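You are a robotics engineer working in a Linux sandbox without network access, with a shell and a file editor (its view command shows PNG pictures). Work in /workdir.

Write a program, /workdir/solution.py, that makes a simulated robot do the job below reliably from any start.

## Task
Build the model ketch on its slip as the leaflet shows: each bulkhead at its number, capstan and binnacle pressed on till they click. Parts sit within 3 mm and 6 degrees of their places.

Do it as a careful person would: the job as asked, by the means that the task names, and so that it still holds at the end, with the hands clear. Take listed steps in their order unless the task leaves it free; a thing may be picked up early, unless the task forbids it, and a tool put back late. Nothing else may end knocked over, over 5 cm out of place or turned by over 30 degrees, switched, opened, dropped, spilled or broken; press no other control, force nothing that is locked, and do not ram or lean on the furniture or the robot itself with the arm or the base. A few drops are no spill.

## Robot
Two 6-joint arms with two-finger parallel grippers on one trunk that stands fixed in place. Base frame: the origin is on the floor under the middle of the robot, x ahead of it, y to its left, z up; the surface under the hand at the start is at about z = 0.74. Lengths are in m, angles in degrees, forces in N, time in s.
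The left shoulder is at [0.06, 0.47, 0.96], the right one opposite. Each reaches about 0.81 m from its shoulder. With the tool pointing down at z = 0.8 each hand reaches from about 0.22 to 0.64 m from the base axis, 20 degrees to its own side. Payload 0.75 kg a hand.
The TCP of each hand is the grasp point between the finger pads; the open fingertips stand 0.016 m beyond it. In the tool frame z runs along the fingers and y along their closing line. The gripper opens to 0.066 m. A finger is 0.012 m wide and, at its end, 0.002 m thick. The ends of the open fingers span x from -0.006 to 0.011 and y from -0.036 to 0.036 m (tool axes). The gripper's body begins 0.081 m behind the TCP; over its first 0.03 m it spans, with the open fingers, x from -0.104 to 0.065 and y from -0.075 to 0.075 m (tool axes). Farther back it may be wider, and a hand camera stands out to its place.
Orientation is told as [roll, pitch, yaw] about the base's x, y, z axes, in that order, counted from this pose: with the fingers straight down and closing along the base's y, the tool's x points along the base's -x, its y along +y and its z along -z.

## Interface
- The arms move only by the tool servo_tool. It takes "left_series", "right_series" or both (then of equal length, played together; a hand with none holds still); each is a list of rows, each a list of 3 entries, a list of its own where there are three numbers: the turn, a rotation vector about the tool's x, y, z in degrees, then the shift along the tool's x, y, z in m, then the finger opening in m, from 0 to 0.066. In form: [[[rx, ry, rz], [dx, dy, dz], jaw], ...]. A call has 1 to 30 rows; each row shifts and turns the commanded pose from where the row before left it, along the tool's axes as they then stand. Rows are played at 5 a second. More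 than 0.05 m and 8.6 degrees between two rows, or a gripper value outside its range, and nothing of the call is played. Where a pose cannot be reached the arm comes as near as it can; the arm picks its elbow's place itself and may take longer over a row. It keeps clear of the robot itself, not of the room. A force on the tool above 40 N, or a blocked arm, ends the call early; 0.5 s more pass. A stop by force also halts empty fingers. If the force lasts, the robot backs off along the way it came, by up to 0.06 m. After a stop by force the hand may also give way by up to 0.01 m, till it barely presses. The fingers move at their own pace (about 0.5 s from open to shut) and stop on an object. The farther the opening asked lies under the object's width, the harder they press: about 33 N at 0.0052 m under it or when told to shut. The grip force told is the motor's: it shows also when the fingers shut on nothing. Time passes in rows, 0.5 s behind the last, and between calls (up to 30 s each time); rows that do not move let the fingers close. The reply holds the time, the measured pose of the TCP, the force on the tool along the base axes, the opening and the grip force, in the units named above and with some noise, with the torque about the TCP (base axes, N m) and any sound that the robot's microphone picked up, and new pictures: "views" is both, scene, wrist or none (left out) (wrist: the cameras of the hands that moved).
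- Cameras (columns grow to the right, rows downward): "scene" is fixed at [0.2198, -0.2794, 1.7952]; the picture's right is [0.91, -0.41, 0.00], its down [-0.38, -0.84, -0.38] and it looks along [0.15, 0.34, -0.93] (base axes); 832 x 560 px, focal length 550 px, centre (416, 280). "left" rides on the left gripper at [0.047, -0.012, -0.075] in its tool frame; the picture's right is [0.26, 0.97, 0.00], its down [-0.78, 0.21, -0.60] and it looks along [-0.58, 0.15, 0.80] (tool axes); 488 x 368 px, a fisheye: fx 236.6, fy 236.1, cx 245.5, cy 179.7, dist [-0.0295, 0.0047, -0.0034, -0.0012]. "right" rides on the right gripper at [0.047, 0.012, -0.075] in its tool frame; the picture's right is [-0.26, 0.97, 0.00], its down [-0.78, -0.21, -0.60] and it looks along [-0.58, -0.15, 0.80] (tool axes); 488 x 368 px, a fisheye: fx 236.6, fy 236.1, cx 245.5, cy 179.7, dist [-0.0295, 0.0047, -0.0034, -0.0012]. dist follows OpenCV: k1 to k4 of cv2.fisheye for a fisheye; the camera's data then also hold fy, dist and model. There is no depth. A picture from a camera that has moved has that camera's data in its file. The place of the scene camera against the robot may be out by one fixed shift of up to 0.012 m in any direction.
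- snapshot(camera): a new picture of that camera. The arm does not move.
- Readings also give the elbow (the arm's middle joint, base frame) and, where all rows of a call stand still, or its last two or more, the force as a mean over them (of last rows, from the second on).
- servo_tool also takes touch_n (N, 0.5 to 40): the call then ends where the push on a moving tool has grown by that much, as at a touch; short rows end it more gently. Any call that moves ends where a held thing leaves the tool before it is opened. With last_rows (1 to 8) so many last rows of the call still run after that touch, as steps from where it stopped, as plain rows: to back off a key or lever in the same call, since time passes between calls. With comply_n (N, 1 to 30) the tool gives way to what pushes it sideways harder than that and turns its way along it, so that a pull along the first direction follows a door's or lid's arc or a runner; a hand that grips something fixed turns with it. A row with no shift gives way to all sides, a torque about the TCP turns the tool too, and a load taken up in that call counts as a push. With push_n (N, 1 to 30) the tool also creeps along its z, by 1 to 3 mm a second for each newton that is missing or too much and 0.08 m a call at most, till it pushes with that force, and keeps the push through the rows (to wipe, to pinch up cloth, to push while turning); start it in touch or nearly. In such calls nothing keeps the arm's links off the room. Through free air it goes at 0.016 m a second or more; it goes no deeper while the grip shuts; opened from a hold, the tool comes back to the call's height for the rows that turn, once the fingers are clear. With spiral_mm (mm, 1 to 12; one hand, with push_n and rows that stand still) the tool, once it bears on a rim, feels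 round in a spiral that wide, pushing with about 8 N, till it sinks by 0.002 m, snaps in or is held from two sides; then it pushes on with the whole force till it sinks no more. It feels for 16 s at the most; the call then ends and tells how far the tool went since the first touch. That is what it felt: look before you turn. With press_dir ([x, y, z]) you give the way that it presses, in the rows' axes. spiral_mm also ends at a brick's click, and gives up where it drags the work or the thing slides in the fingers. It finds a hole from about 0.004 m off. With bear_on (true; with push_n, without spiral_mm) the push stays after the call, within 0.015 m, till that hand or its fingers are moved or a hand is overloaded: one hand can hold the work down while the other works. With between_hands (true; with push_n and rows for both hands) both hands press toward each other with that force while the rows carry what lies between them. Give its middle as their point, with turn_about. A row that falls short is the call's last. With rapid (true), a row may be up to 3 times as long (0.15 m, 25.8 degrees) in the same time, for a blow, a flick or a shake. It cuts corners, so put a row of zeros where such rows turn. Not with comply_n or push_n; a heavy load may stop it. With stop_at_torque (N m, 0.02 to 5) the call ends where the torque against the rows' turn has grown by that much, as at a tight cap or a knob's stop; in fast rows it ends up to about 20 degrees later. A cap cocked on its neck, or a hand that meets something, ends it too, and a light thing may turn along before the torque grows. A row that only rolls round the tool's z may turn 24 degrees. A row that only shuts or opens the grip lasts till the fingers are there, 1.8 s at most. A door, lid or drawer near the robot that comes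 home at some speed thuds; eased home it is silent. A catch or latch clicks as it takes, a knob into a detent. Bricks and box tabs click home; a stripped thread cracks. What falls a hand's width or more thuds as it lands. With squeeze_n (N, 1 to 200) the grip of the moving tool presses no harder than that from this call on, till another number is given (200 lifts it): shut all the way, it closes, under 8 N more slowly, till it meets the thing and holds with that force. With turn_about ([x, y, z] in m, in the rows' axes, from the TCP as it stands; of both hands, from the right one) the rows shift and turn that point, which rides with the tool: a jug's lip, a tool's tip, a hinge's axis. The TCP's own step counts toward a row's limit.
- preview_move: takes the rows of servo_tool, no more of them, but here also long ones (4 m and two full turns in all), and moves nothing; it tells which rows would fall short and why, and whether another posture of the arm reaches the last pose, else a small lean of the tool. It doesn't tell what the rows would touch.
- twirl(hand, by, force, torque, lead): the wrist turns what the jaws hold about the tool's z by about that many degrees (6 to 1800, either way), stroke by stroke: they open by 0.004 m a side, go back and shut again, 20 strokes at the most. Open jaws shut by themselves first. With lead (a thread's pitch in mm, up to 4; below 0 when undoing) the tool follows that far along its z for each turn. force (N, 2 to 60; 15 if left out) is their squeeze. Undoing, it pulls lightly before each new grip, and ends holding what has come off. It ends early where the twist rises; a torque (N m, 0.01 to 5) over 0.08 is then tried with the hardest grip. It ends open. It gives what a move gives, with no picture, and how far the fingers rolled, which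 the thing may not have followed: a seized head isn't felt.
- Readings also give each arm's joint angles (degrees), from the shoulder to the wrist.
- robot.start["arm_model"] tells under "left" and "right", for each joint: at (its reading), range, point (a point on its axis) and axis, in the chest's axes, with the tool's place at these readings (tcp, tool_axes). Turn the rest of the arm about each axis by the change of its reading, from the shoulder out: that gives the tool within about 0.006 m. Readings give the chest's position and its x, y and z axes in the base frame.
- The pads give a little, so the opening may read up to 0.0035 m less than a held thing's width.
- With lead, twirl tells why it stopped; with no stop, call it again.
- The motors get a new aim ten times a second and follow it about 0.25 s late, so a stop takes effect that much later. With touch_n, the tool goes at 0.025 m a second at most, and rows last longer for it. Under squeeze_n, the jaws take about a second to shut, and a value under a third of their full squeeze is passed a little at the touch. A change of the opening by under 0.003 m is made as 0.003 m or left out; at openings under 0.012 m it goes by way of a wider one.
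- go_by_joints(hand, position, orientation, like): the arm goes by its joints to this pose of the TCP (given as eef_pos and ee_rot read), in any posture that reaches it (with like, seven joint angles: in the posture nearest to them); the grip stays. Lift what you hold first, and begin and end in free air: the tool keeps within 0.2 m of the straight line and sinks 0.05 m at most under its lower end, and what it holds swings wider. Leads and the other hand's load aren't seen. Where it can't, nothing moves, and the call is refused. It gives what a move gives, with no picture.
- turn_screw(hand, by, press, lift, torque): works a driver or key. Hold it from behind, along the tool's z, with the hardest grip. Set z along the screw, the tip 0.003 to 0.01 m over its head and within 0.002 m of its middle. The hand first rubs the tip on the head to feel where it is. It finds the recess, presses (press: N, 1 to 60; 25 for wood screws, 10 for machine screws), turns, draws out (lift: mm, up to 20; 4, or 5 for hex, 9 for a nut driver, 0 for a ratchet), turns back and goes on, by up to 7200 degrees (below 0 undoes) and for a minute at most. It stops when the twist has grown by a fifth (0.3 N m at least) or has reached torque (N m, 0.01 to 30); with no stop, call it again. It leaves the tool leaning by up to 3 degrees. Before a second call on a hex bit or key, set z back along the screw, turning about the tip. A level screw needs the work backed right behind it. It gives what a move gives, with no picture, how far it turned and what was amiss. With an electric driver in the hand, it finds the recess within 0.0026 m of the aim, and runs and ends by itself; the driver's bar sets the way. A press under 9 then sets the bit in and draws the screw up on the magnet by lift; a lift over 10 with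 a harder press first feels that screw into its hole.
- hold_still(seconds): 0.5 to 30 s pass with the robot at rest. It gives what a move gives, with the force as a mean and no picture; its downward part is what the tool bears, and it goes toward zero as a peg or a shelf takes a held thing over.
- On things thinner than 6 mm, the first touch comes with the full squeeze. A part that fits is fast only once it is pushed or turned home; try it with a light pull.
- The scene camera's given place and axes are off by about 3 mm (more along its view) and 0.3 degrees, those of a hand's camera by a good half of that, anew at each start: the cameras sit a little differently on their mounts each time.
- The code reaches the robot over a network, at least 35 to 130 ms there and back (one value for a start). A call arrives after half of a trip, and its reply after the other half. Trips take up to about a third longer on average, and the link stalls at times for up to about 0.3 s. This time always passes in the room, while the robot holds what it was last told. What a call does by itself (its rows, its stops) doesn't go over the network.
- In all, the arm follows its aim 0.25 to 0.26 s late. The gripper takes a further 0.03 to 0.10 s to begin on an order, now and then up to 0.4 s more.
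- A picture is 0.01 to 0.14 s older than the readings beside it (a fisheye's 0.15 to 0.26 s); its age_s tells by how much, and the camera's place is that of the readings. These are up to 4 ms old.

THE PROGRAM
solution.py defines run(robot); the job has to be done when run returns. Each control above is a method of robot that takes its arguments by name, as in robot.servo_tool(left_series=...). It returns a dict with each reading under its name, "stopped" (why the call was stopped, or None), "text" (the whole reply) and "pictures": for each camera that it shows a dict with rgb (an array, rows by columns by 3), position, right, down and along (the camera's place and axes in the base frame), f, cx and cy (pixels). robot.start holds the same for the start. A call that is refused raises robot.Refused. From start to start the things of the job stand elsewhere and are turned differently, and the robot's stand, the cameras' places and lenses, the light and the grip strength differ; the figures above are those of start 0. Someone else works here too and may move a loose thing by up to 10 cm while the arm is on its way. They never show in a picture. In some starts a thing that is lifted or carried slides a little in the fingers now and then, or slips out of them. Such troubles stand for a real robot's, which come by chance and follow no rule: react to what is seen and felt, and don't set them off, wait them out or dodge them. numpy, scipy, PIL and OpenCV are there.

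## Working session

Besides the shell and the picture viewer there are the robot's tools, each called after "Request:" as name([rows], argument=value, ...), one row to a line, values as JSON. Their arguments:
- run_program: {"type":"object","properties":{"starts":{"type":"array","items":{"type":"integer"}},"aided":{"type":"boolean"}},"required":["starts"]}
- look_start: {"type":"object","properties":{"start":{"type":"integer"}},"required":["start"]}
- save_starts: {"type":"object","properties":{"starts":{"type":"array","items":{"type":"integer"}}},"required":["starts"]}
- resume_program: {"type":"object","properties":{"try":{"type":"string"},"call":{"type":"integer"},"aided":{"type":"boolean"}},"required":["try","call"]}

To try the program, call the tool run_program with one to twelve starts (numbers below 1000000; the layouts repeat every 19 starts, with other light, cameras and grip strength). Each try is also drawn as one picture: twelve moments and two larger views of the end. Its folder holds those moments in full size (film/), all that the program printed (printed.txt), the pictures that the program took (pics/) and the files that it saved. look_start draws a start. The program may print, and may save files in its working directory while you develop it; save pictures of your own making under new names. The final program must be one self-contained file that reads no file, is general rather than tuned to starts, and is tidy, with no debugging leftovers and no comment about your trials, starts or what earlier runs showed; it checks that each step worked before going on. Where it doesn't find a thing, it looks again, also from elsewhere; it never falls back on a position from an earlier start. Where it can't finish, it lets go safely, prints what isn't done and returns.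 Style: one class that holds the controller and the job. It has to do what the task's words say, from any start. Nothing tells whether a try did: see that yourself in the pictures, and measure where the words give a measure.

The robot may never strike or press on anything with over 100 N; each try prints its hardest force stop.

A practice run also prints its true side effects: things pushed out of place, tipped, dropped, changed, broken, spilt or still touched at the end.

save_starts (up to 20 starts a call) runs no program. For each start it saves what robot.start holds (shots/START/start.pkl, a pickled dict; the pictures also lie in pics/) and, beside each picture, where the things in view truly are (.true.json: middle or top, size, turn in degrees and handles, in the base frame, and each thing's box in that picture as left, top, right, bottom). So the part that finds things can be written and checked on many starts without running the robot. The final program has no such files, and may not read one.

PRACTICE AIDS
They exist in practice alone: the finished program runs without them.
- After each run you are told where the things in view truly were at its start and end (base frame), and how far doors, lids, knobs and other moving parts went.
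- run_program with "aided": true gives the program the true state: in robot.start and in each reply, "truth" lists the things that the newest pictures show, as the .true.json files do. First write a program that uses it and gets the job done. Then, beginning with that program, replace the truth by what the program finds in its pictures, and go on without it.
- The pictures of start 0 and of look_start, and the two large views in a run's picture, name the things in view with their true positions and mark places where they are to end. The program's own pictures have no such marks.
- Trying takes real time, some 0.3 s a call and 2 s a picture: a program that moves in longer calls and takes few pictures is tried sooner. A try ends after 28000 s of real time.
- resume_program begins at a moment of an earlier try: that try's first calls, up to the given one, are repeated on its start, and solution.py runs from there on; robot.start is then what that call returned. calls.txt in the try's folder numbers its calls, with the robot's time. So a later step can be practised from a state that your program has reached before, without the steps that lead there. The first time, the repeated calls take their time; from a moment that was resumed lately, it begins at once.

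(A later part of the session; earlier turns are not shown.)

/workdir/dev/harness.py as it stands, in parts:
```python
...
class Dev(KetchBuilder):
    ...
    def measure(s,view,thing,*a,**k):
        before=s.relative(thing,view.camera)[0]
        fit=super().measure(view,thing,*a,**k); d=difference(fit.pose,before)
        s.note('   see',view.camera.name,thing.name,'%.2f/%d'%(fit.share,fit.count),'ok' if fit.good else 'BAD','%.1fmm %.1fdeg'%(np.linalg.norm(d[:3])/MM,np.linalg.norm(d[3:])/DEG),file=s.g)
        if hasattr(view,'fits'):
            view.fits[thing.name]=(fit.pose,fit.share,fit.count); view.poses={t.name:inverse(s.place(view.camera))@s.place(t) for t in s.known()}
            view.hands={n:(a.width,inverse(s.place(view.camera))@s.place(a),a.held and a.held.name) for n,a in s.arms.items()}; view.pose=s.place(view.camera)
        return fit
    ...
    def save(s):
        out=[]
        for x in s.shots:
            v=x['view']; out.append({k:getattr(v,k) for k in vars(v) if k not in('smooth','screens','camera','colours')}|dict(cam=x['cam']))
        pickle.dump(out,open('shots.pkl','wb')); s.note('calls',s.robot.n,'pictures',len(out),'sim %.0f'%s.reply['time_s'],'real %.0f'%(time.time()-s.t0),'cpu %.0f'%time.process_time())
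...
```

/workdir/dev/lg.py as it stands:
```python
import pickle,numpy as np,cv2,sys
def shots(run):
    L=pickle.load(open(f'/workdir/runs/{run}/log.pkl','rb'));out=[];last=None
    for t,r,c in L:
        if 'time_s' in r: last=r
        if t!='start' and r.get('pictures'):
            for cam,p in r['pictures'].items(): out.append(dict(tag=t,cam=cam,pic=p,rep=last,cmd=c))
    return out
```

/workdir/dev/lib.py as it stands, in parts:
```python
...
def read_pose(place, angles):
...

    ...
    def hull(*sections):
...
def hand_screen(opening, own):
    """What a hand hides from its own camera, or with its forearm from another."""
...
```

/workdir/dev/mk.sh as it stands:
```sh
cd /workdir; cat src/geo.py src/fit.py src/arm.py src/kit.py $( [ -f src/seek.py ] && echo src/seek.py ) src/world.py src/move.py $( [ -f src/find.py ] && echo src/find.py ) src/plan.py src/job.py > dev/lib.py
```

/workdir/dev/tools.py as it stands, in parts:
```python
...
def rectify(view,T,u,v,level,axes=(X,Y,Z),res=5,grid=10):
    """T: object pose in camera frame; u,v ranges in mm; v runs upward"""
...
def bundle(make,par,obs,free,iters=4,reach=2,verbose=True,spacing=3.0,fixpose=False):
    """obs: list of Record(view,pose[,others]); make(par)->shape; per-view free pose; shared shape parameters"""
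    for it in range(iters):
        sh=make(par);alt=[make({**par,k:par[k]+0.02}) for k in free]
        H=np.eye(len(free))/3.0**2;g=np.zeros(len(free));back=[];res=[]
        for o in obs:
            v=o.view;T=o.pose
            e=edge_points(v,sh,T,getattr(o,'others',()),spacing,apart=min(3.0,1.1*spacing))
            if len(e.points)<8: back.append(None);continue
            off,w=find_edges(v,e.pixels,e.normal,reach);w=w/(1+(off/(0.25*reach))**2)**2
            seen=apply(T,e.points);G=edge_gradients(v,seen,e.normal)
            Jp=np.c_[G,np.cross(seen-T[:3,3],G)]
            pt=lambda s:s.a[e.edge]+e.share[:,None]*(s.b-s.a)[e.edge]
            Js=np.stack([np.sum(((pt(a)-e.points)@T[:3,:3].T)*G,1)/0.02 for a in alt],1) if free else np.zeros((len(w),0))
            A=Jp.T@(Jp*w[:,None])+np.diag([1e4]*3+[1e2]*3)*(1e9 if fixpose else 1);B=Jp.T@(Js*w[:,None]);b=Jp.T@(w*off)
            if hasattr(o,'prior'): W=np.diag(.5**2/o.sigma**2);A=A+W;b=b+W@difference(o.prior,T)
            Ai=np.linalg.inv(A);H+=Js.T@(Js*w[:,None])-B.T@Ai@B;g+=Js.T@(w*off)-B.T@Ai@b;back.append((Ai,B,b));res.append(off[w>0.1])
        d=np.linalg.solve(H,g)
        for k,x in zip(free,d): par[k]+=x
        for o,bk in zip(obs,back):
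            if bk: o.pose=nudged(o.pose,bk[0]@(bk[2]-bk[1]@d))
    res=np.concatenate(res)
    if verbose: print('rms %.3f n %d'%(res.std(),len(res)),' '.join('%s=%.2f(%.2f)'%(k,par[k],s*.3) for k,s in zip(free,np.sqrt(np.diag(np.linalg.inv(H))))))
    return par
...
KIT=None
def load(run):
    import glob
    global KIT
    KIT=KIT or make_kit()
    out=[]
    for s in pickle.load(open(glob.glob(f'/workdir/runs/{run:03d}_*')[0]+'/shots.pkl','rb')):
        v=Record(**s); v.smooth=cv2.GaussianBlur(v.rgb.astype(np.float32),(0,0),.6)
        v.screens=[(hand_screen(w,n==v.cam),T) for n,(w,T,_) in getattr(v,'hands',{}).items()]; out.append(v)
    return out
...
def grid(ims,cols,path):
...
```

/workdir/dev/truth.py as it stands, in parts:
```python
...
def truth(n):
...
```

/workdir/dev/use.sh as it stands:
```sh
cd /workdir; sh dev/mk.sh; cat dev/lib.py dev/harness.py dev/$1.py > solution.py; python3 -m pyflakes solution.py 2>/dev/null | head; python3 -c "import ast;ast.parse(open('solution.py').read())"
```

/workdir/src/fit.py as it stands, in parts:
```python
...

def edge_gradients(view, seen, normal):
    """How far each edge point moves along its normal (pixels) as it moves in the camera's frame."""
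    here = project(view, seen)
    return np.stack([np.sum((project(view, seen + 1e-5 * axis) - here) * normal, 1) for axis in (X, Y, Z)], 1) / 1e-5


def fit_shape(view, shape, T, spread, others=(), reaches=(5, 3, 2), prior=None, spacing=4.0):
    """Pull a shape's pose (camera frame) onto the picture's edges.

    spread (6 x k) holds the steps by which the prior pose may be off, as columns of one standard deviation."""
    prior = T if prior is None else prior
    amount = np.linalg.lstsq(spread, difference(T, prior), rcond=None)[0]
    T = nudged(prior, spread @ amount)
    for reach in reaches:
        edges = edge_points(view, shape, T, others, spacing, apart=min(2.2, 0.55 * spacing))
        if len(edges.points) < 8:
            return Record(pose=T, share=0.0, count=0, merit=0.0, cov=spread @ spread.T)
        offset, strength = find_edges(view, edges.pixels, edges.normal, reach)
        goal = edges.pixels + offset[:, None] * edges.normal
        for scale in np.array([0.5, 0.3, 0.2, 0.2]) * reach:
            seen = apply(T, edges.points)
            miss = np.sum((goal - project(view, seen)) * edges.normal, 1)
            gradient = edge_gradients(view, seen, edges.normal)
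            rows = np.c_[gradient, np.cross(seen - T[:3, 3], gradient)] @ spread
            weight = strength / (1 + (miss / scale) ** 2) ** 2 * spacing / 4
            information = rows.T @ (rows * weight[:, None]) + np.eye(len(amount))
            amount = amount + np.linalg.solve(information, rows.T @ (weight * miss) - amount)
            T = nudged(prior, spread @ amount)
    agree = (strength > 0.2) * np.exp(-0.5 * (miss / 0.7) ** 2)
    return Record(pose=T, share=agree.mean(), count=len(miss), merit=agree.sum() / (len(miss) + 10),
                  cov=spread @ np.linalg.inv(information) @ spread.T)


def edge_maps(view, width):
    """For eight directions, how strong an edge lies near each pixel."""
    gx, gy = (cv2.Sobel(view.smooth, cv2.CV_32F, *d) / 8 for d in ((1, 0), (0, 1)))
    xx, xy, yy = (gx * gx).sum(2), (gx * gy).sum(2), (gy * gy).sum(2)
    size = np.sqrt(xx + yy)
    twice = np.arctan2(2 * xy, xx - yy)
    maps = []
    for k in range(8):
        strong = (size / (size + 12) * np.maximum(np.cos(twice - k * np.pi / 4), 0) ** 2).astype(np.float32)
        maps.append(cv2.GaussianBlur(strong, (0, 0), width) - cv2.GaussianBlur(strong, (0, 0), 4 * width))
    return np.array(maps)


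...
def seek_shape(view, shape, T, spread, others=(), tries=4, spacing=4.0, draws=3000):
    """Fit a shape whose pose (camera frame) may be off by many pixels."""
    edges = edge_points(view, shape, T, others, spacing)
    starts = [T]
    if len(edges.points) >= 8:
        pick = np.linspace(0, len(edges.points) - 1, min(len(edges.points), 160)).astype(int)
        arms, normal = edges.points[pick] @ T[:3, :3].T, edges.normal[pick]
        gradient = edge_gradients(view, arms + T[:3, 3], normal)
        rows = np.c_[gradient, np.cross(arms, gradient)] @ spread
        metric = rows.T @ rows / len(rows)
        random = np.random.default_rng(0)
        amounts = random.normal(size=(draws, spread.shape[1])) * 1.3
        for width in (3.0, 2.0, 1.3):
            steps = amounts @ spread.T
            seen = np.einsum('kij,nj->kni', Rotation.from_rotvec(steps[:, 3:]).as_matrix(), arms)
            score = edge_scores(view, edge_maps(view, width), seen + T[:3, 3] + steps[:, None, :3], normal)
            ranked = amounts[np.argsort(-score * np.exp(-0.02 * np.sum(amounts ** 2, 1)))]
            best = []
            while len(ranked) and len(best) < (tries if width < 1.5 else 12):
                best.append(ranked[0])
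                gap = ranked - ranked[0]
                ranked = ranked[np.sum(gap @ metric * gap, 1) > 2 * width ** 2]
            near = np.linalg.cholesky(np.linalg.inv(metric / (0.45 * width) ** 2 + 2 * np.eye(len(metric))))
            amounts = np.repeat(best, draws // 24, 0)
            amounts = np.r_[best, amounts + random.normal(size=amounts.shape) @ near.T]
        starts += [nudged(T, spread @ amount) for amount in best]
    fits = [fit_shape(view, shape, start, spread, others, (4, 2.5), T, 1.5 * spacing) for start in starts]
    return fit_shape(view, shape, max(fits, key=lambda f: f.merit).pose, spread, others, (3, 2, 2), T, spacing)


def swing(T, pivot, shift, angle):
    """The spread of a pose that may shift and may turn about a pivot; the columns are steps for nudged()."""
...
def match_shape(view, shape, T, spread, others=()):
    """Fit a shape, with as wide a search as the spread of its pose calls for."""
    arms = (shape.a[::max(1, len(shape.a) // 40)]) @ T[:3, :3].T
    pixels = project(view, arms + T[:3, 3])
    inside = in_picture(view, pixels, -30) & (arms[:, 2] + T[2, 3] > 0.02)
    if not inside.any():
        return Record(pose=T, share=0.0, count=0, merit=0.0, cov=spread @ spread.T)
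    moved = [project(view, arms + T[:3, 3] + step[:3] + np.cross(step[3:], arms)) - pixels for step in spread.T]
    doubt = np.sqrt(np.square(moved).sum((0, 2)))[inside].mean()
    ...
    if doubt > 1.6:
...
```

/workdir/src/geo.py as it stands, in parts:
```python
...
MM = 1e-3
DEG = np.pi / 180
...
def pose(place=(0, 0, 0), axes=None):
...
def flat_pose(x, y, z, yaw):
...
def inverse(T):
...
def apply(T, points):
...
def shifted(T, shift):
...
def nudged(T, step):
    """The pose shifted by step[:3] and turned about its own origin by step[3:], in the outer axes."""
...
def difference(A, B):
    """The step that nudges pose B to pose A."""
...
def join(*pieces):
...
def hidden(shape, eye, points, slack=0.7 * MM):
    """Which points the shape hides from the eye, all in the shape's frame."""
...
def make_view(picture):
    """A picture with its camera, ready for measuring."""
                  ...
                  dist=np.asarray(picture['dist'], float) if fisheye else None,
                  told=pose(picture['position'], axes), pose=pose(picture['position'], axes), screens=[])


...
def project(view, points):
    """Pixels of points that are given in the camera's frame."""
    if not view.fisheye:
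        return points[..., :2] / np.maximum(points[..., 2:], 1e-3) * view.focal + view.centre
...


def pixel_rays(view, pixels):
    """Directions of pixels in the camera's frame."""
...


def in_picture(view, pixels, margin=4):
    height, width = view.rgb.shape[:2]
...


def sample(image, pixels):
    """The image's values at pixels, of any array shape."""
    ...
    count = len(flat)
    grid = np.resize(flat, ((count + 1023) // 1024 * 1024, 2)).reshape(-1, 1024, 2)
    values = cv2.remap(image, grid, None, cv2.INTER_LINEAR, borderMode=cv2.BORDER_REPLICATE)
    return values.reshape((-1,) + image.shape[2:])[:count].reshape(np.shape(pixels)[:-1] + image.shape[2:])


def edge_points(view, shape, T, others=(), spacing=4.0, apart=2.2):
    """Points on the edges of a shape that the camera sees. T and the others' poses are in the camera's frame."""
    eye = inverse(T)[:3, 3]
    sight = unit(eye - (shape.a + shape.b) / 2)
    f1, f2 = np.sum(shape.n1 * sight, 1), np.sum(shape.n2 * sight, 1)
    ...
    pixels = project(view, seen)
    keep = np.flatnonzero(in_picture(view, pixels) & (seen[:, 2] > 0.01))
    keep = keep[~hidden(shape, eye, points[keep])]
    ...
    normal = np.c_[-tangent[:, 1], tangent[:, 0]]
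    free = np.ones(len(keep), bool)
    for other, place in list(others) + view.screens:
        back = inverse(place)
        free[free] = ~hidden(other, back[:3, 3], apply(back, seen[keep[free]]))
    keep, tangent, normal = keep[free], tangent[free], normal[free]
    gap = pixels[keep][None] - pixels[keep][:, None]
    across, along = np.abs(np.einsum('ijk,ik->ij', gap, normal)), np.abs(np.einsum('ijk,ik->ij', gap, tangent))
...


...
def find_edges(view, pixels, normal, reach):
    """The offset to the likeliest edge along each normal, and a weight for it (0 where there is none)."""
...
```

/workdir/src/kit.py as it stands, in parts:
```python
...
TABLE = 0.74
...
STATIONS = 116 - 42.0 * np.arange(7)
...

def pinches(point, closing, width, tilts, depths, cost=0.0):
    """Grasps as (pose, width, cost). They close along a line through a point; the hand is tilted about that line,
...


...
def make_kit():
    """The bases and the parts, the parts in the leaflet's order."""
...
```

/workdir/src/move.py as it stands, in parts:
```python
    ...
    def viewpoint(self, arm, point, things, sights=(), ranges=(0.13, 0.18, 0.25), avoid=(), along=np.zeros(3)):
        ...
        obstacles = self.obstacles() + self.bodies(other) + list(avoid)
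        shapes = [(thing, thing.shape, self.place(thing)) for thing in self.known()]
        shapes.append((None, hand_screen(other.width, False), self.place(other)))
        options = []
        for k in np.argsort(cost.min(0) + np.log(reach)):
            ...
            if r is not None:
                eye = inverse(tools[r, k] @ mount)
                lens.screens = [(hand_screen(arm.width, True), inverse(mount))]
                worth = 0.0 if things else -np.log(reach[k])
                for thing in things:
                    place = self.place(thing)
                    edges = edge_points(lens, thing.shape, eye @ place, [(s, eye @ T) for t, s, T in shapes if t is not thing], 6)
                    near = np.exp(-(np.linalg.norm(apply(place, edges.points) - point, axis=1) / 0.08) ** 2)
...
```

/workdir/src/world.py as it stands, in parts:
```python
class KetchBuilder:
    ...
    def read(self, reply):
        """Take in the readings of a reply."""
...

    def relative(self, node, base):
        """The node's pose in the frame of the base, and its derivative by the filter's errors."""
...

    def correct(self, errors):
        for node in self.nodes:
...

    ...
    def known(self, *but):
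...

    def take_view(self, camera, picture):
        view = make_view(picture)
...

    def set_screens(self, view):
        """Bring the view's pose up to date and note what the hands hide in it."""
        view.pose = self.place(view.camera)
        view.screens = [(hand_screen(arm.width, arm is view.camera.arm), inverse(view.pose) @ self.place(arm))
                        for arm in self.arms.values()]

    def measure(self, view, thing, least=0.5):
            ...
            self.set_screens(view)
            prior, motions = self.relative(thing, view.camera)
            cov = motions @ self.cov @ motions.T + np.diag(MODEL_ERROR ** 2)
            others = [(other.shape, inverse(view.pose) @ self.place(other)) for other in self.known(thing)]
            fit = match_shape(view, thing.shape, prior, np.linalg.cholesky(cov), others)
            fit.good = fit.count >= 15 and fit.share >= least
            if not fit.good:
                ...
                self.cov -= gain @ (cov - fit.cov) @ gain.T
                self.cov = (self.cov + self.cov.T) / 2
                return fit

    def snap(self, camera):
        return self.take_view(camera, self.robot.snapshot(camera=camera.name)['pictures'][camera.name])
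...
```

Request:
run_program(starts=[0,7], aided=true)

```text
start 0: the program ran to its end; ended at 49 s after 18 calls; force stops 0; side effects: none; picture: runs/015_start0/film.png
truly, at the start (base frame, m): keel building slip middle [0.552, 0.097, 0.791], turned -87.0 degrees; bulkhead middle [0.426, 0.439, 0.773], turned -2.0 degrees; bulkhead middle [0.558, 0.435, 0.773], turned -2.0 degrees; bulkhead middle [0.338, 0.442, 0.773], turned -2.0 degrees; bulkhead middle [0.602, 0.433, 0.773], turned -2.0 degrees; bulkhead middle [0.47, 0.438, 0.773], turned -2.0 degrees; bulkhead middle [0.382, 0.44, 0.773], turned -2.0 degrees; bulkhead middle [0.514, 0.436, 0.773], turned -2.0 degrees; ship deck middle [0.453, -0.192, 0.76], turned 0.0 degrees; ship cabin middle [0.274, -0.288, 0.758], turned -47.0 degrees; dinghy middle [0.629, -0.266, 0.753], turned -90.0 degrees; short mast middle [0.54, -0.308, 0.816], turned -90.0 degrees; tall mast middle [0.59, -0.308, 0.841], turned -90.0 degrees; capstan middle [0.437, -0.324, 0.761], turned -90.0 degrees; binnacle middle [0.485, -0.292, 0.764], turned -90.0 degrees; bulkhead board middle [0.47, 0.438, 0.75], turned -92.0 degrees
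truly, at the end (base frame, m): keel building slip middle [0.552, 0.097, 0.791], turned -87.0 degrees; bulkhead middle [0.426, 0.439, 0.773], turned -2.0 degrees; bulkhead middle [0.558, 0.435, 0.773], turned -2.0 degrees; bulkhead middle [0.338, 0.442, 0.773], turned -2.0 degrees; bulkhead middle [0.602, 0.433, 0.773], turned -2.0 degrees; bulkhead middle [0.47, 0.438, 0.773], turned -2.0 degrees; bulkhead middle [0.382, 0.44, 0.773], turned -2.0 degrees; bulkhead middle [0.514, 0.436, 0.773], turned -2.0 degrees; ship deck middle [0.477, -0.211, 0.76], turned 0.0 degrees; ship cabin middle [0.274, -0.288, 0.758], turned -47.0 degrees; dinghy middle [0.629, -0.266, 0.753], turned -90.0 degrees; short mast middle [0.54, -0.308, 0.816], turned -90.0 degrees; tall mast middle [0.59, -0.308, 0.841], turned -90.0 degrees; capstan middle [0.437, -0.324, 0.761], turned -90.0 degrees; binnacle middle [0.485, -0.292, 0.764], turned -90.0 degrees; ship fittings board middle [0.455, -0.24, 0.755], turned -90.0 degrees

start 7: the program ran to its end; ended at 76 s after 22 calls; force stops 0; side effects: none; picture: runs/015_start7/film.png
truly, at the start (base frame, m): keel building slip middle [0.418, 0.085, 0.791], turned -89.0 degrees; bulkhead middle [0.375, 0.441, 0.773], turned 4.0 degrees; bulkhead middle [0.507, 0.45, 0.773], turned 4.0 degrees; bulkhead middle [0.287, 0.434, 0.773], turned 4.0 degrees; bulkhead middle [0.551, 0.453, 0.773], turned 4.0 degrees; bulkhead middle [0.419, 0.444, 0.773], turned 4.0 degrees; bulkhead middle [0.331, 0.437, 0.773], turned 4.0 degrees; bulkhead middle [0.463, 0.447, 0.773], turned 4.0 degrees; ship deck middle [0.408, -0.215, 0.76], turned -3.0 degrees; ship cabin middle [0.248, -0.35, 0.761], turned 36.0 degrees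; dinghy middle [0.354, -0.297, 0.756], turned -179.0 degrees; short mast middle [0.488, -0.336, 0.816], turned -93.0 degrees; tall mast middle [0.538, -0.339, 0.841], turned -93.0 degrees; capstan middle [0.402, -0.297, 0.761], turned -93.0 degrees; binnacle middle [0.453, -0.331, 0.757], turned -89.0 degrees; ship fittings board middle [0.407, -0.263, 0.755], turned -93.0 degrees
truly, at the end (base frame, m): keel building slip middle [0.418, 0.085, 0.791], turned -89.0 degrees; bulkhead middle [0.375, 0.441, 0.773], turned 4.0 degrees; bulkhead middle [0.507, 0.45, 0.773], turned 4.0 degrees; bulkhead middle [0.287, 0.434, 0.773], turned 4.0 degrees; bulkhead middle [0.551, 0.453, 0.773], turned 4.0 degrees; bulkhead middle [0.419, 0.444, 0.773], turned 4.0 degrees; bulkhead middle [0.331, 0.437, 0.773], turned 4.0 degrees; bulkhead middle [0.463, 0.447, 0.773], turned 4.0 degrees; ship deck middle [0.408, -0.215, 0.76], turned -3.0 degrees; ship cabin middle [0.248, -0.35, 0.761], turned 36.0 degrees; dinghy middle [0.354, -0.297, 0.756], turned -179.0 degrees; short mast middle [0.488, -0.336, 0.816], turned -93.0 degrees; tall mast middle [0.538, -0.339, 0.841], turned -93.0 degrees; capstan middle [0.402, -0.297, 0.761], turned -93.0 degrees; binnacle middle [0.453, -0.331, 0.757], turned -89.0 degrees; ship fittings board middle [0.407, -0.263, 0.755], turned -93.0 degrees
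```

```bash
cd /workdir; for r in runs/015* runs/016*; do echo $r; cut -c1-220 $r/log.txt; done
```

```text
runs/015_start0
[9] left [-0.35 -0.24  0.53  1.85  0.22  2.41]
[13] right [-0.09 -0.64  0.75  1.73 -2.22 -4.62]
[18] right [-0.47 -0.86  1.26  2.21 -1.96 -4.76]
[18] Traceback (most recent call last):
  File "solution.py", line 1583, in run
    try: main(d)
         ~~~~^^^
  File "solution.py", line 1599, in main
    if not d.mount(p): break
           ~~~~~~~^^^
  File "solution.py", line 1537, in mount
    s.checkpoint(part.name); ok=super().mount(part)
    ~~~~~~~~~~~~^^^^^^^^^^^
  File "solution.py", line 1544, in checkpoint
    pickle.dump((s.robot.n,st),open('cp_%s.pkl'%tag.replace(' ',''),'wb')); s.note('== checkpoint',tag)
    ~~~~~~~~~~~^^^^^^^^^^^^^^^^^^^^^^^^^^^^^^^^^^^^^^^^^^^^^^^^^^^^^^^^^^^
AttributeError: Can't get local object 'main.<locals>.<lambda>'

[18] calls 18 pictures 7 sim 49 real 46 cpu 9
runs/015_start7
[10] left [ 1.69 -0.52  0.29 -4.53  0.25  3.12]
[17] right [ 0.76  0.23  0.15 -2.23 -0.57 -1.67]
[22] right [ 0.77  0.37 -0.18 -2.18 -0.5  -1.68]
[22] Traceback (most recent call last):
  File "solution.py", line 1583, in run
    try: main(d)
         ~~~~^^^
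  File "solution.py", line 1599, in main
    if not d.mount(p): break
           ~~~~~~~^^^
  File "solution.py", line 1537, in mount
    s.checkpoint(part.name); ok=super().mount(part)
    ~~~~~~~~~~~~^^^^^^^^^^^
  File "solution.py", line 1544, in checkpoint
    pickle.dump((s.robot.n,st),open('cp_%s.pkl'%tag.replace(' ',''),'wb')); s.note('== checkpoint',tag)
    ~~~~~~~~~~~^^^^^^^^^^^^^^^^^^^^^^^^^^^^^^^^^^^^^^^^^^^^^^^^^^^^^^^^^^^
AttributeError: Can't get local object 'main.<locals>.<lambda>'

[22] calls 22 pictures 7 sim 76 real 65 cpu 10
runs/016*cut: 'runs/016*/log.txt': No such file or directory
```

```bash
cd /workdir && cat > /tmp/a.py <<'E'
import sys; sys.path[:0]=['/workdir/dev']
from tools import *
from truth import truth
ims=[]
for n in (0,1,2,3,5,8,11,13,14,16,24,43):
    d=pickle.load(open(f'shots/{n}/start.pkl','rb')); v=make_view(d['pictures']['scene']); T=truth(n)
    c=np.array(T['deck']['centre'])
    P=pose((c[0],c[1]-.07,.75)); im=rectify(v,inverse(v.pose)@P,(-240,240),(-160,130),0,res=1)
    ims.append(np.ascontiguousarray(im))
grid(ims,3,'v/a.png')
S=load(15); S2=[v for v in S]
import glob
ims=[]
for f in sorted(glob.glob('runs/015*/shots.pkl')):
    for s in pickle.load(open(f,'rb'))[-2:]: ims.append(cv2.resize(s['rgb'][:,:,::-1],None,fx=1.5,fy=1.5,interpolation=cv2.INTER_CUBIC))
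grid(ims,2,'v/b.png')
E
python3 /tmp/a.py
```

```text
(no output)
```

View /workdir/v/a.png

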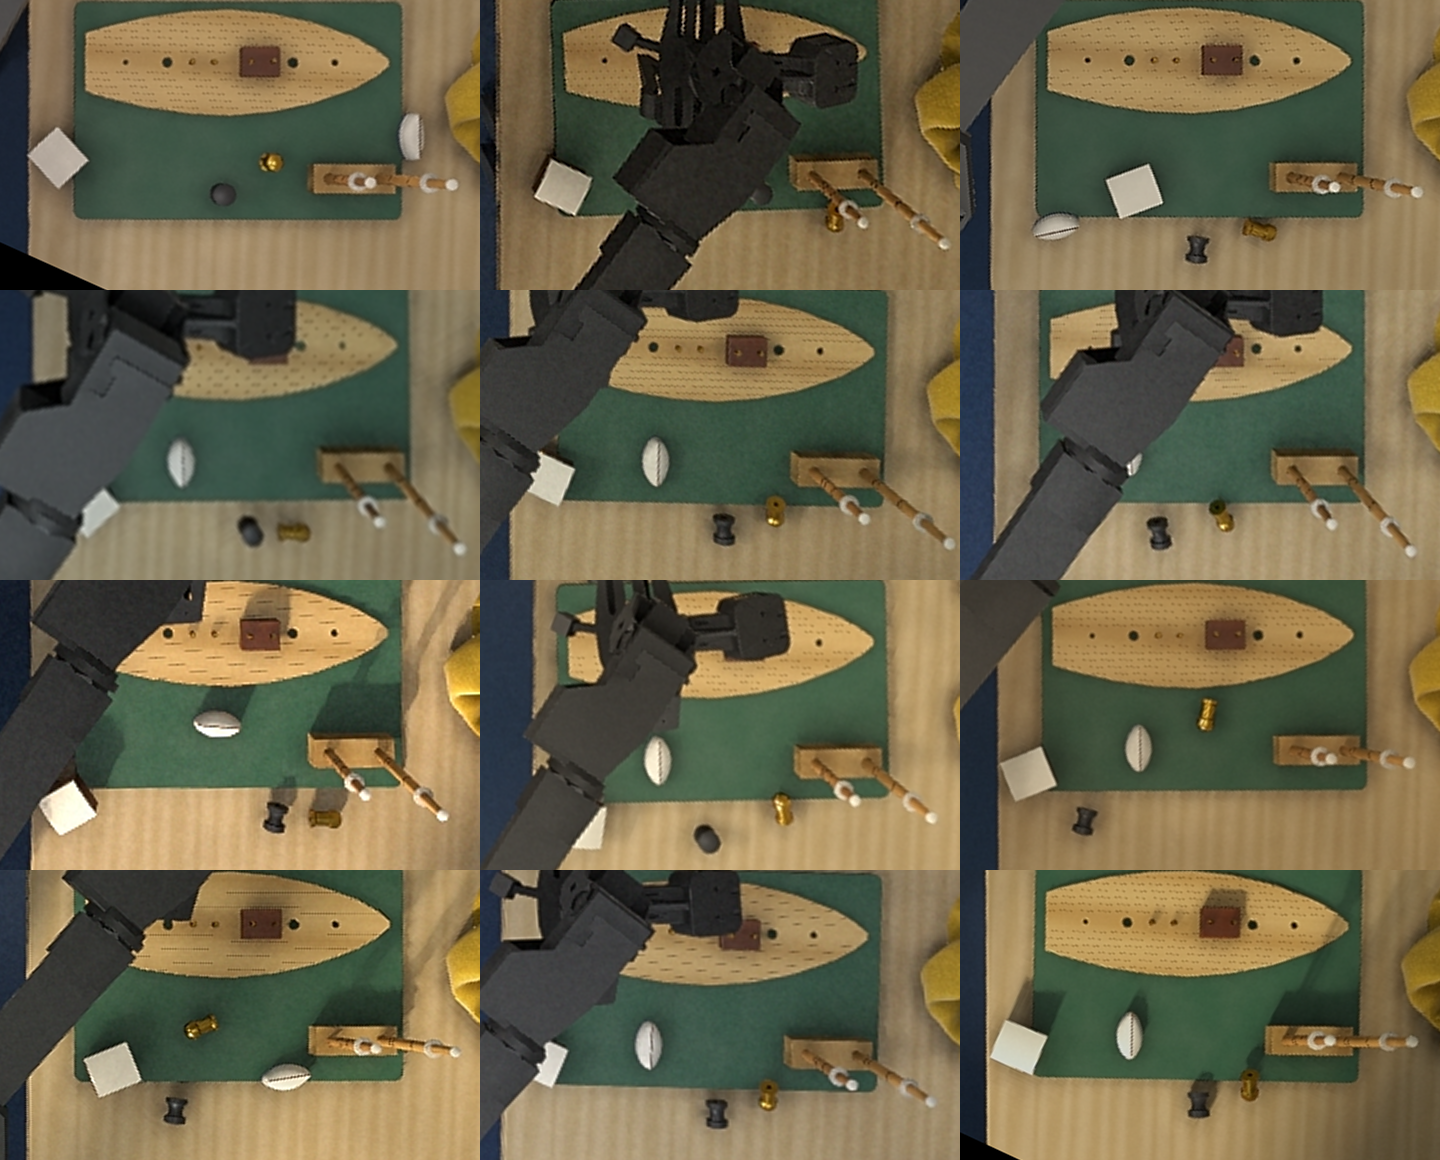

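View /workdir/v/b.png

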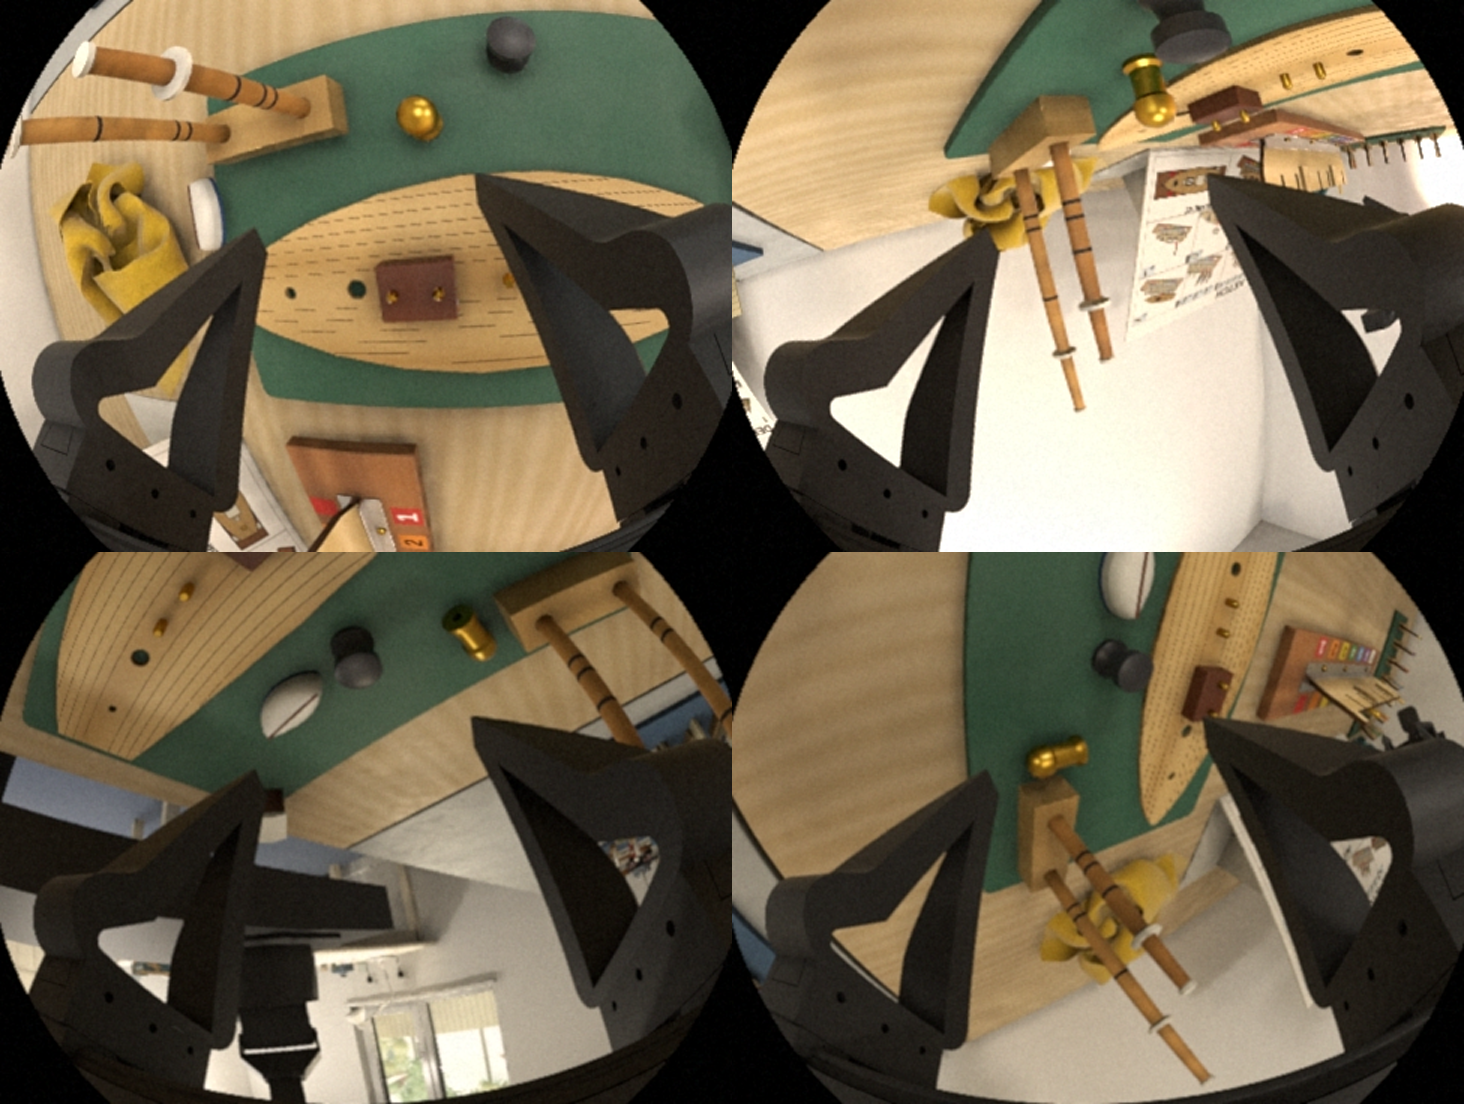

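```bash
cd /workdir && python3 - <<'E'
p='src/geo.py'; s=open(p).read()
s=s.replace('''    """Pixels of points that are given in the camera's frame."""
    if not view.fisheye:''','''    points = (points - view.pose[:3, 3]) @ view.pose[:3, :3]
    if not view.fisheye:''')
a=s.index('def pixel_rays'); b=s.index('def in_picture')
open('dev/old_rays.txt','w').write(s[a:b])
s=s[:a]+s[b:]
s=s.replace('''    """Points on the edges of a shape that the camera sees. T and the others' poses are in the camera's frame."""
    eye = inverse(T)[:3, 3]
''','''    """Points on the edges of a shape that the camera sees past the others, which are given as (shape, pose)."""
    eye = apply(inverse(T), view.pose[:3, 3])
''')
s=s.replace("np.flatnonzero(in_picture(view, pixels) & (seen[:, 2] > 0.01))","np.flatnonzero(in_picture(view, pixels))")
s=s.replace("""    free = np.ones(len(keep), bool)
    for other, place in list(others) + view.screens:
        back = inverse(place)
        free[free] = ~hidden(other, back[:3, 3], apply(back, seen[keep[free]]))
    keep, tangent, normal = keep[free], tangent[free], normal[free]
""","""    free = in_sight(view, seen[keep], others)
    keep, tangent, normal = keep[free], tangent[free], normal[free]
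""")
s=s.replace('''def edge_points(''','''def in_sight(view, points, others=()):
    """Which points neither the hands nor the others hide."""
    free = np.ones(len(points), bool)
    for other, place in list(others) + view.screens:
        back = inverse(place)
        free[free] = ~hidden(other, apply(back, view.pose[:3, 3]), apply(back, points[free]))
    return free


def edge_points(''')
s=s.replace("""    grid = np.resize(flat, ((count + 1023) // 1024 * 1024, 2)).reshape(-1, 1024, 2)
""","""    grid = np.pad(flat, ((0, 1024 - count % 1024), (0, 0))).reshape(-1, 1024, 2)
""")
open(p,'w').write(s)

p='src/fit.py'; s=open(p).read()
a=s.index('def fit_shape'); b=s.index('def edge_maps')
s=s[:a]+'''def fit_shape(views, shape, T, spread, others=(), reaches=(5, 3, 2), prior=None, spacing=4.0):
    """Pull a shape's pose onto the pictures' edges; share tells how many of its edge points found one.

    spread (6 x k) holds the steps by which the prior pose may be off, as columns of one standard deviation."""
    prior = T if prior is None else prior
    amount = np.linalg.lstsq(spread, difference(T, prior), rcond=None)[0]
    T = nudged(prior, spread @ amount)
    for reach in reaches:
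        found = [edge_points(view, shape, T, others, spacing, min(2.2, 0.55 * spacing)) for view in views]
        if sum(len(edges.points) for edges in found) < 8:
            return Record(pose=T, share=0.0, count=0, merit=0.0, cov=spread @ spread.T)
        for view, edges in zip(views, found):
            offset, edges.strength = find_edges(view, edges.pixels, edges.normal, reach)
            edges.goal = edges.pixels + offset[:, None] * edges.normal
        strength = np.concatenate([edges.strength for edges in found])
        for scale in np.array([0.5, 0.3, 0.2, 0.2]) * reach:
            miss = np.concatenate([np.sum((edges.goal - project(view, apply(T, edges.points))) * edges.normal, 1)
                                   for view, edges in zip(views, found)])
            rows = np.concatenate([edge_rows(view, T, edges.points, edges.normal) for view, edges in zip(views, found)]) @ spread
            weight = strength / (1 + (miss / scale) ** 2) ** 2 * spacing / 4
            information = rows.T @ (rows * weight[:, None]) + np.eye(len(amount))
            amount = amount + np.linalg.solve(information, rows.T @ (weight * miss) - amount)
            T = nudged(prior, spread @ amount)
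    agree = (strength > 0.2) * np.exp(-0.5 * (miss / 0.7) ** 2)
    return Record(pose=T, share=agree.mean(), count=len(miss), merit=agree.sum() / (len(miss) + 10),
                  cov=spread @ np.linalg.inv(information) @ spread.T)


'''+s[b:]
a=s.index('def edge_gradients'); b=s.index('def fit_shape')
s=s[:a]+'''def edge_rows(view, T, points, normal):
    """How far edge points move along their normals (pixels) as the pose is nudged."""
    seen = apply(T, points)
    moves = project(view, seen[:, None] + 1e-5 * np.eye(3)) - project(view, seen)[:, None]
    gradient = np.sum(moves * normal[:, None], 2) / 1e-5
    return np.c_[gradient, np.cross(seen - T[:3, 3], gradient)]


'''+s[b:]
s=s.replace('''whose pose (camera frame) may''','''whose pose may''')
s=s.replace("""        gradient = edge_gradients(view, arms + T[:3, 3], normal)
        rows = np.c_[gradient, np.cross(arms, gradient)] @ spread
""","""        rows = edge_rows(view, T, edges.points[pick], normal) @ spread
""")
s=s.replace("fit_shape(view, shape","fit_shape([view], shape")
s=s.replace("in_picture(view, pixels, -30) & (arms[:, 2] + T[2, 3] > 0.02)","in_picture(view, pixels, -30)")
s=s.replace("""    gx, gy = (cv2.Sobel(""","""    if width in view.maps:
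        return view.maps[width]
    gx, gy = (cv2.Sobel(""").replace("    return np.array(maps)\n","    return view.maps.setdefault(width, np.array(maps))\n")
open(p,'w').write(s)
p='src/geo.py'; s=open(p).read()
s=s.replace("pose=pose(picture['position'], axes), screens=[])","pose=pose(picture['position'], axes), screens=[], maps={})")
open(p,'w').write(s)

p='src/world.py'; s=open(p).read()
a=s.index('    def relative('); b=s.index('    def correct(')
s=s[:a]+s[b:]
s=s.replace("""        view.screens = [(hand_screen(arm.width, arm is view.camera.arm), inverse(view.pose) @ self.place(arm))
                        for arm in self.arms.values()]
""","""        view.screens = [(hand_screen(round(arm.width, 3), arm is view.camera.arm), self.place(arm)) for arm in self.arms.values()]
""")
s=s.replace("""            prior, motions = self.relative(thing, view.camera)
""","""            prior = self.place(thing)
            motions = self.motions(thing, prior[:3, 3]) - self.motions(view.camera, prior[:3, 3])
""")
s=s.replace("""            others = [(other.shape, inverse(view.pose) @ self.place(other)) for other in self.known(thing)]
            fit = match_shape(view, thing.shape, prior, np.linalg.cholesky(cov), others)
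""","""            fit = match_shape(view, thing.shape, prior, np.linalg.cholesky(cov), self.shapes(thing))
""")
s=s.replace("""    def take_view(""","""    def shapes(self, *but):
        return [(thing.shape, self.place(thing)) for thing in self.known(self.bench, *but)]

    def take_view(""")
s=s.replace("""                self.cov = (self.cov + self.cov.T) / 2
                return fit
""","""                self.cov = (self.cov + self.cov.T) / 2
                self.set_screens(view)
                return fit
""")
open(p,'w').write(s)

p='src/move.py'; s=open(p).read()
s=s.replace("""        shapes = [(thing, thing.shape, self.place(thing)) for thing in self.known()]
        shapes.append((None, hand_screen(other.width, False), self.place(other)))
""","")
s=s.replace("""                eye = inverse(tools[r, k] @ mount)
                lens.screens = [(hand_screen(arm.width, True), inverse(mount))]
""","""                lens.pose = tools[r, k] @ mount
                lens.screens = [(hand_screen(arm.jaw, True), tools[r, k]), (hand_screen(round(other.width, 3), False), self.place(other))]
""")
s=s.replace("edge_points(lens, thing.shape, eye @ place, [(s, eye @ T) for t, s, T in shapes if t is not thing], 6)","edge_points(lens, thing.shape, place, self.shapes(thing), 6)")
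open(p,'w').write(s)

p='dev/harness.py'; s=open(p).read()
s=s.replace("before=s.relative(thing,view.camera)[0]","before=s.place(thing)")
s=s.replace("""view.poses={t.name:inverse(s.place(view.camera))@s.place(t) for t in s.known()}""","view.poses={t.name:s.place(t) for t in s.known()}")
s=s.replace("(a.width,inverse(s.place(view.camera))@s.place(a),","(a.width,s.place(a),")
s=s.replace("('smooth','screens','camera','colours')","('smooth','screens','camera','maps')")
open(p,'w').write(s)
p='dev/tools.py'; s=open(p).read()
s=s.replace("G=edge_gradients(v,seen,e.normal)\n            Jp=np.c_[G,np.cross(seen-T[:3,3],G)]","Jp=edge_rows(v,T,e.points,e.normal);G=Jp[:,:3]")
s=s.replace("def load(run):","def load(run,start='*'):").replace("{run:03d}_*')","{run:03d}_start{start}')")
s=s.replace("""        v.screens=[(hand_screen(w,n==v.cam),T)""","""        v.maps={}
        if run<=15 and hasattr(v,'poses'): v.poses={k:v.pose@T for k,T in v.poses.items()}; v.hands={k:(w,v.pose@T,h) for k,(w,T,h) in v.hands.items()}
        v.screens=[(hand_screen(round(w,3),n==v.cam),T)""")
open(p,'w').write(s)

p='src/kit.py'; s=open(p).read()
s=s.replace('''def pinches(''','''def coat(colour, shape, count=24, outlined=False):
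    """Points spread evenly over the faces of a shape, with their normals; an outlined coat stands out from what is around it."""
    faces = [(b.corners[hull.simplices], hull.equations[:, :3]) for b in shape.blocks for hull in [ConvexHull(b.corners)]]
    corners, normals = (np.concatenate(v) for v in zip(*faces))
    area = np.linalg.norm(np.cross(corners[:, 1] - corners[:, 0], corners[:, 2] - corners[:, 0]), axis=1)
    for b in shape.blocks:
        area[((corners.mean(1) + 0.1 * MM * normals) @ b.normals.T + b.offsets < 0).all(1)] = 0
    area = np.cumsum(np.where(np.abs(normals[:, 2]) < 0.5, np.sqrt(area * area.max()), area))
    face = np.searchsorted(area, (np.arange(count) + 0.5) / count * area[-1])
    mix = np.random.default_rng(0).dirichlet((2, 2, 2), count)
    return Record(colour=colour, points=np.einsum('nk,nkd->nd', mix, corners[face]), normals=normals[face], outlined=outlined)


def pinches(''')
open(p,'w').write(s)
E
cat > /tmp/a.py <<'E'
import sys; sys.path[:0]=['/workdir/dev']
from tools import *
from truth import truth
K=make_kit(); import collections
C=collections.defaultdict(list)
def wood(v):
    g=np.stack(np.meshgrid(np.arange(.3,.62,.01),np.arange(-.55,.56,.01),[TABLE]),-1).reshape(-1,3)
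    px=project(v,g); c=sample(v.smooth,px[in_picture(v,px)]); r,gg,b=c.T
    ok=(r>1.02*gg)&(r<1.4*gg)&(gg>1.1*b)&(gg<2*b)&(r>50); return np.median(c[ok],0)
names=['red','orange','yellow','green','blue','purple','white']
def add(v,w,col,T,pts,others):
    P=apply(T,np.array(pts)*MM); px=project(v,P); ok=in_picture(v,px)&in_sight(v,P,others)
    for c in sample(v.smooth,px[ok]): C[col,v.fisheye].append(np.log(c+10)-np.log(w+10))
def collect(v,P):
    w=wood(v); oth=[(K[n]['shape'],T) for n,T in P.items() if n!='bench']
    if 'slip' in P:
        for x,c in zip(STATIONS,names): add(v,w,c,P['slip'],[(x+dx,s*36+dy,16) for s in(1,-1) for dx,dy in((8,7),(-8,-7),(8,-7),(-8,7))],oth)
        add(v,w,'brown',P['slip'],[(x,y,16) for x in(-175,165,178) for y in(-35,-20,20,35)],oth)
    if 'board' in P: add(v,w,'mat',P['board'],[(x,y,8) for x in(-150,0,30) for y in(-100,-20)],oth)
    if 'deck' in P: add(v,w,'hatch',P['deck'],[(x,y,16.2) for x in(18,) for y in(-8,0,8)],oth); add(v,w,'deck',P['deck'],[(x,y,4) for x in(-90,-60,70) for y in(-20,20)],oth)
    for n,col in(('cabin','roof'),('dinghy','hull'),('capstan','iron'),('binnacle','brass')):
        if n in P: add(v,w,col,P[n],{'cabin':[(x,y,26) for x in(-12,12) for y in(-12,12)],'dinghy':[(x,y,13.5) for x in(-8,8) for y in(-6,6)],'capstan':[(0,0,26),(5,0,26),(-5,0,26)],'binnacle':[(0,0,32),(4,0,32),(0,4,32)]}[n],())
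    for k in range(7):
        n='bulkhead %d'%(k+1)
        if n in P and v.fisheye: add(v,w,names[k],P[n],[(s*3.2,y,z) for s in(1,-1) for y in(-9.5,9.5) for z in(33,45)]+[(0,0,50.1)],oth); add(v,w,'ply',P[n],[(s*3.2,y,z) for s in(1,-1) for y in(-17,17) for z in(33,45)],oth)
    for n in('short mast','tall mast'):
        if n in P and v.fisheye: add(v,w,'spar',P[n],[(0,0,z) for z in(35,85,95)],())
for n in list(range(22))+[24,38,43,62,1005]:
    d=pickle.load(open(f'shots/{n}/start.pkl','rb')); v=make_view(d['pictures']['scene']); T=truth(n)
    fp=lambda t,z: flat_pose(*t['centre'][:2],z,t['yaw']*DEG)
    v.screens=[(hand_screen(.066,False),read_pose(d[h+'_eef_pos'],d[h+'_ee_rot'])) for h in('left','right')]
    P={'slip':fp(T['slip'],TABLE),'deck':fp(T['deck'],.748)@pose((.003,0,0)),'board':fp(T['deck'],TABLE)@pose((.002,-.048,0))}
    sh=[]
    for k in list(P):
        f=match_shape(v,K[k]['shape'],P[k],swing(P[k],P[k][:3,3],(.008,.008,0),(0,0,.02)))
        if f.share>.5: sh.append(f.pose[:3,3]-P[k][:3,3]); P[k]=f.pose
        else: del P[k]
    if len(sh)==3:
        for k in('cabin','dinghy','capstan','binnacle'):
            if k in T: P[k]=shifted(flat_pose(*T[k]['centre'][:2],T[k]['centre'][2]+.008-{'cabin':.026,'dinghy':.0135,'capstan':.026,'binnacle':.032}[k],T[k]['yaw']*DEG),sh[1])
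    collect(v,P)
for v in load(14)+load(15,0)+load(15,7):
    if v.fisheye and hasattr(v,'poses'): collect(v,{k:T for k,T in v.poses.items() if k in v.fits and v.fits[k][1]>.55 or k.startswith('bulk') and 'rack' in v.fits})
for k in sorted(C):
    f=np.array(C[k]); f=np.c_[f[:,0]-f[:,1],f[:,2]-f[:,1],f.mean(1)]; q=np.percentile(f,[20,50,80],axis=0)
    print('%-8s %d %4d'%(*k,len(f)),' | '.join('%5.2f %5.2f %5.2f'%tuple(q[:,j]) for j in range(3)))
E
sh dev/mk.sh; python3 /tmp/a.py
```

```text
blue     0  141 -0.64 -0.57 -0.45 |  0.52  0.56  0.58 | -0.54 -0.39 -0.28
blue     1  207 -0.78 -0.72 -0.57 |  0.54  0.60  0.62 | -0.43 -0.27 -0.20
brass    0   75  0.07  0.11  0.14 | -0.77 -0.58 -0.34 | -0.60 -0.41 -0.10
brass    1    9 -0.01  0.09  0.12 | -0.69 -0.40 -0.23 | -0.55 -0.38 -0.08
brown    0  183  0.20  0.21  0.22 | -0.12 -0.10 -0.08 | -0.43 -0.29 -0.19
brown    1  254  0.16  0.19  0.21 | -0.10 -0.06 -0.01 | -0.25 -0.07  0.05
deck     0   77  0.02  0.03  0.06 | -0.15 -0.10 -0.08 |  0.05  0.14  0.21
deck     1    7  0.02  0.02  0.04 | -0.12 -0.09 -0.05 |  0.04  0.05  0.17
green    0  154 -0.67 -0.63 -0.54 | -0.33 -0.30 -0.27 | -0.75 -0.62 -0.52
green    1  227 -0.80 -0.75 -0.66 | -0.35 -0.33 -0.30 | -0.66 -0.55 -0.47
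hatch    0   40  0.22  0.24  0.32 |  0.04  0.09  0.11 | -0.67 -0.61 -0.55
hatch    1    3  0.26  0.27  0.29 | -0.01 -0.01  0.01 | -0.65 -0.62 -0.62
hull     0   94 -0.13 -0.12 -0.10 |  0.19  0.21  0.24 | -0.65  0.27  0.48
hull     1    6 -0.12 -0.10 -0.09 |  0.20  0.21  0.21 |  0.18  0.26  0.34
iron     0   66 -0.13 -0.12 -0.10 |  0.22  0.26  0.27 | -0.85 -0.68 -0.55
iron     1    9 -0.15 -0.10 -0.10 |  0.23  0.24  0.34 | -0.62 -0.56 -0.39
mat      0  115 -0.47 -0.43 -0.36 |  0.08  0.10  0.14 | -0.58 -0.47 -0.41
mat      1   15 -0.47 -0.39 -0.14 |  0.04  0.08  0.11 | -0.76 -0.58 -0.43
orange   0  175  0.32  0.33  0.35 | -0.47 -0.40 -0.35 | -0.46 -0.29 -0.20
orange   1  238  0.34  0.35  0.37 | -0.56 -0.50 -0.44 | -0.41 -0.23 -0.15
ply      1  151  0.01  0.03  0.06 | -0.13 -0.09 -0.04 | -0.39 -0.19  0.03
purple   0   95  0.15  0.16  0.18 |  0.70  0.74  0.79 | -0.60 -0.42 -0.33
purple   1  187  0.14  0.16  0.18 |  0.69  0.79  0.84 | -0.46 -0.27 -0.19
red      0  183  0.66  0.73  0.80 |  0.07  0.10  0.12 | -0.60 -0.49 -0.39
red      1  228  0.74  0.82  0.87 |  0.08  0.13  0.17 | -0.61 -0.37 -0.29
roof     0   96 -0.13 -0.11 -0.11 |  0.20  0.20  0.25 | -0.21  0.43  0.49
roof     1    2 -0.09 -0.09 -0.09 |  0.19  0.19  0.20 |  0.18  0.18  0.19
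spar     1   20  0.17  0.20  0.21 | -0.31 -0.28 -0.23 | -0.53 -0.38 -0.31
white    0   76 -0.11 -0.10 -0.09 |  0.18  0.20  0.22 |  0.05  0.20  0.30
white    1  173 -0.12 -0.11 -0.08 |  0.16  0.19  0.23 |  0.15  0.34  0.41
yellow   0  176  0.01  0.02  0.03 | -0.80 -0.73 -0.65 | -0.39 -0.20 -0.10
yellow   1  226  0.00  0.01  0.03 | -0.92 -0.88 -0.83 | -0.38 -0.22 -0.10
```

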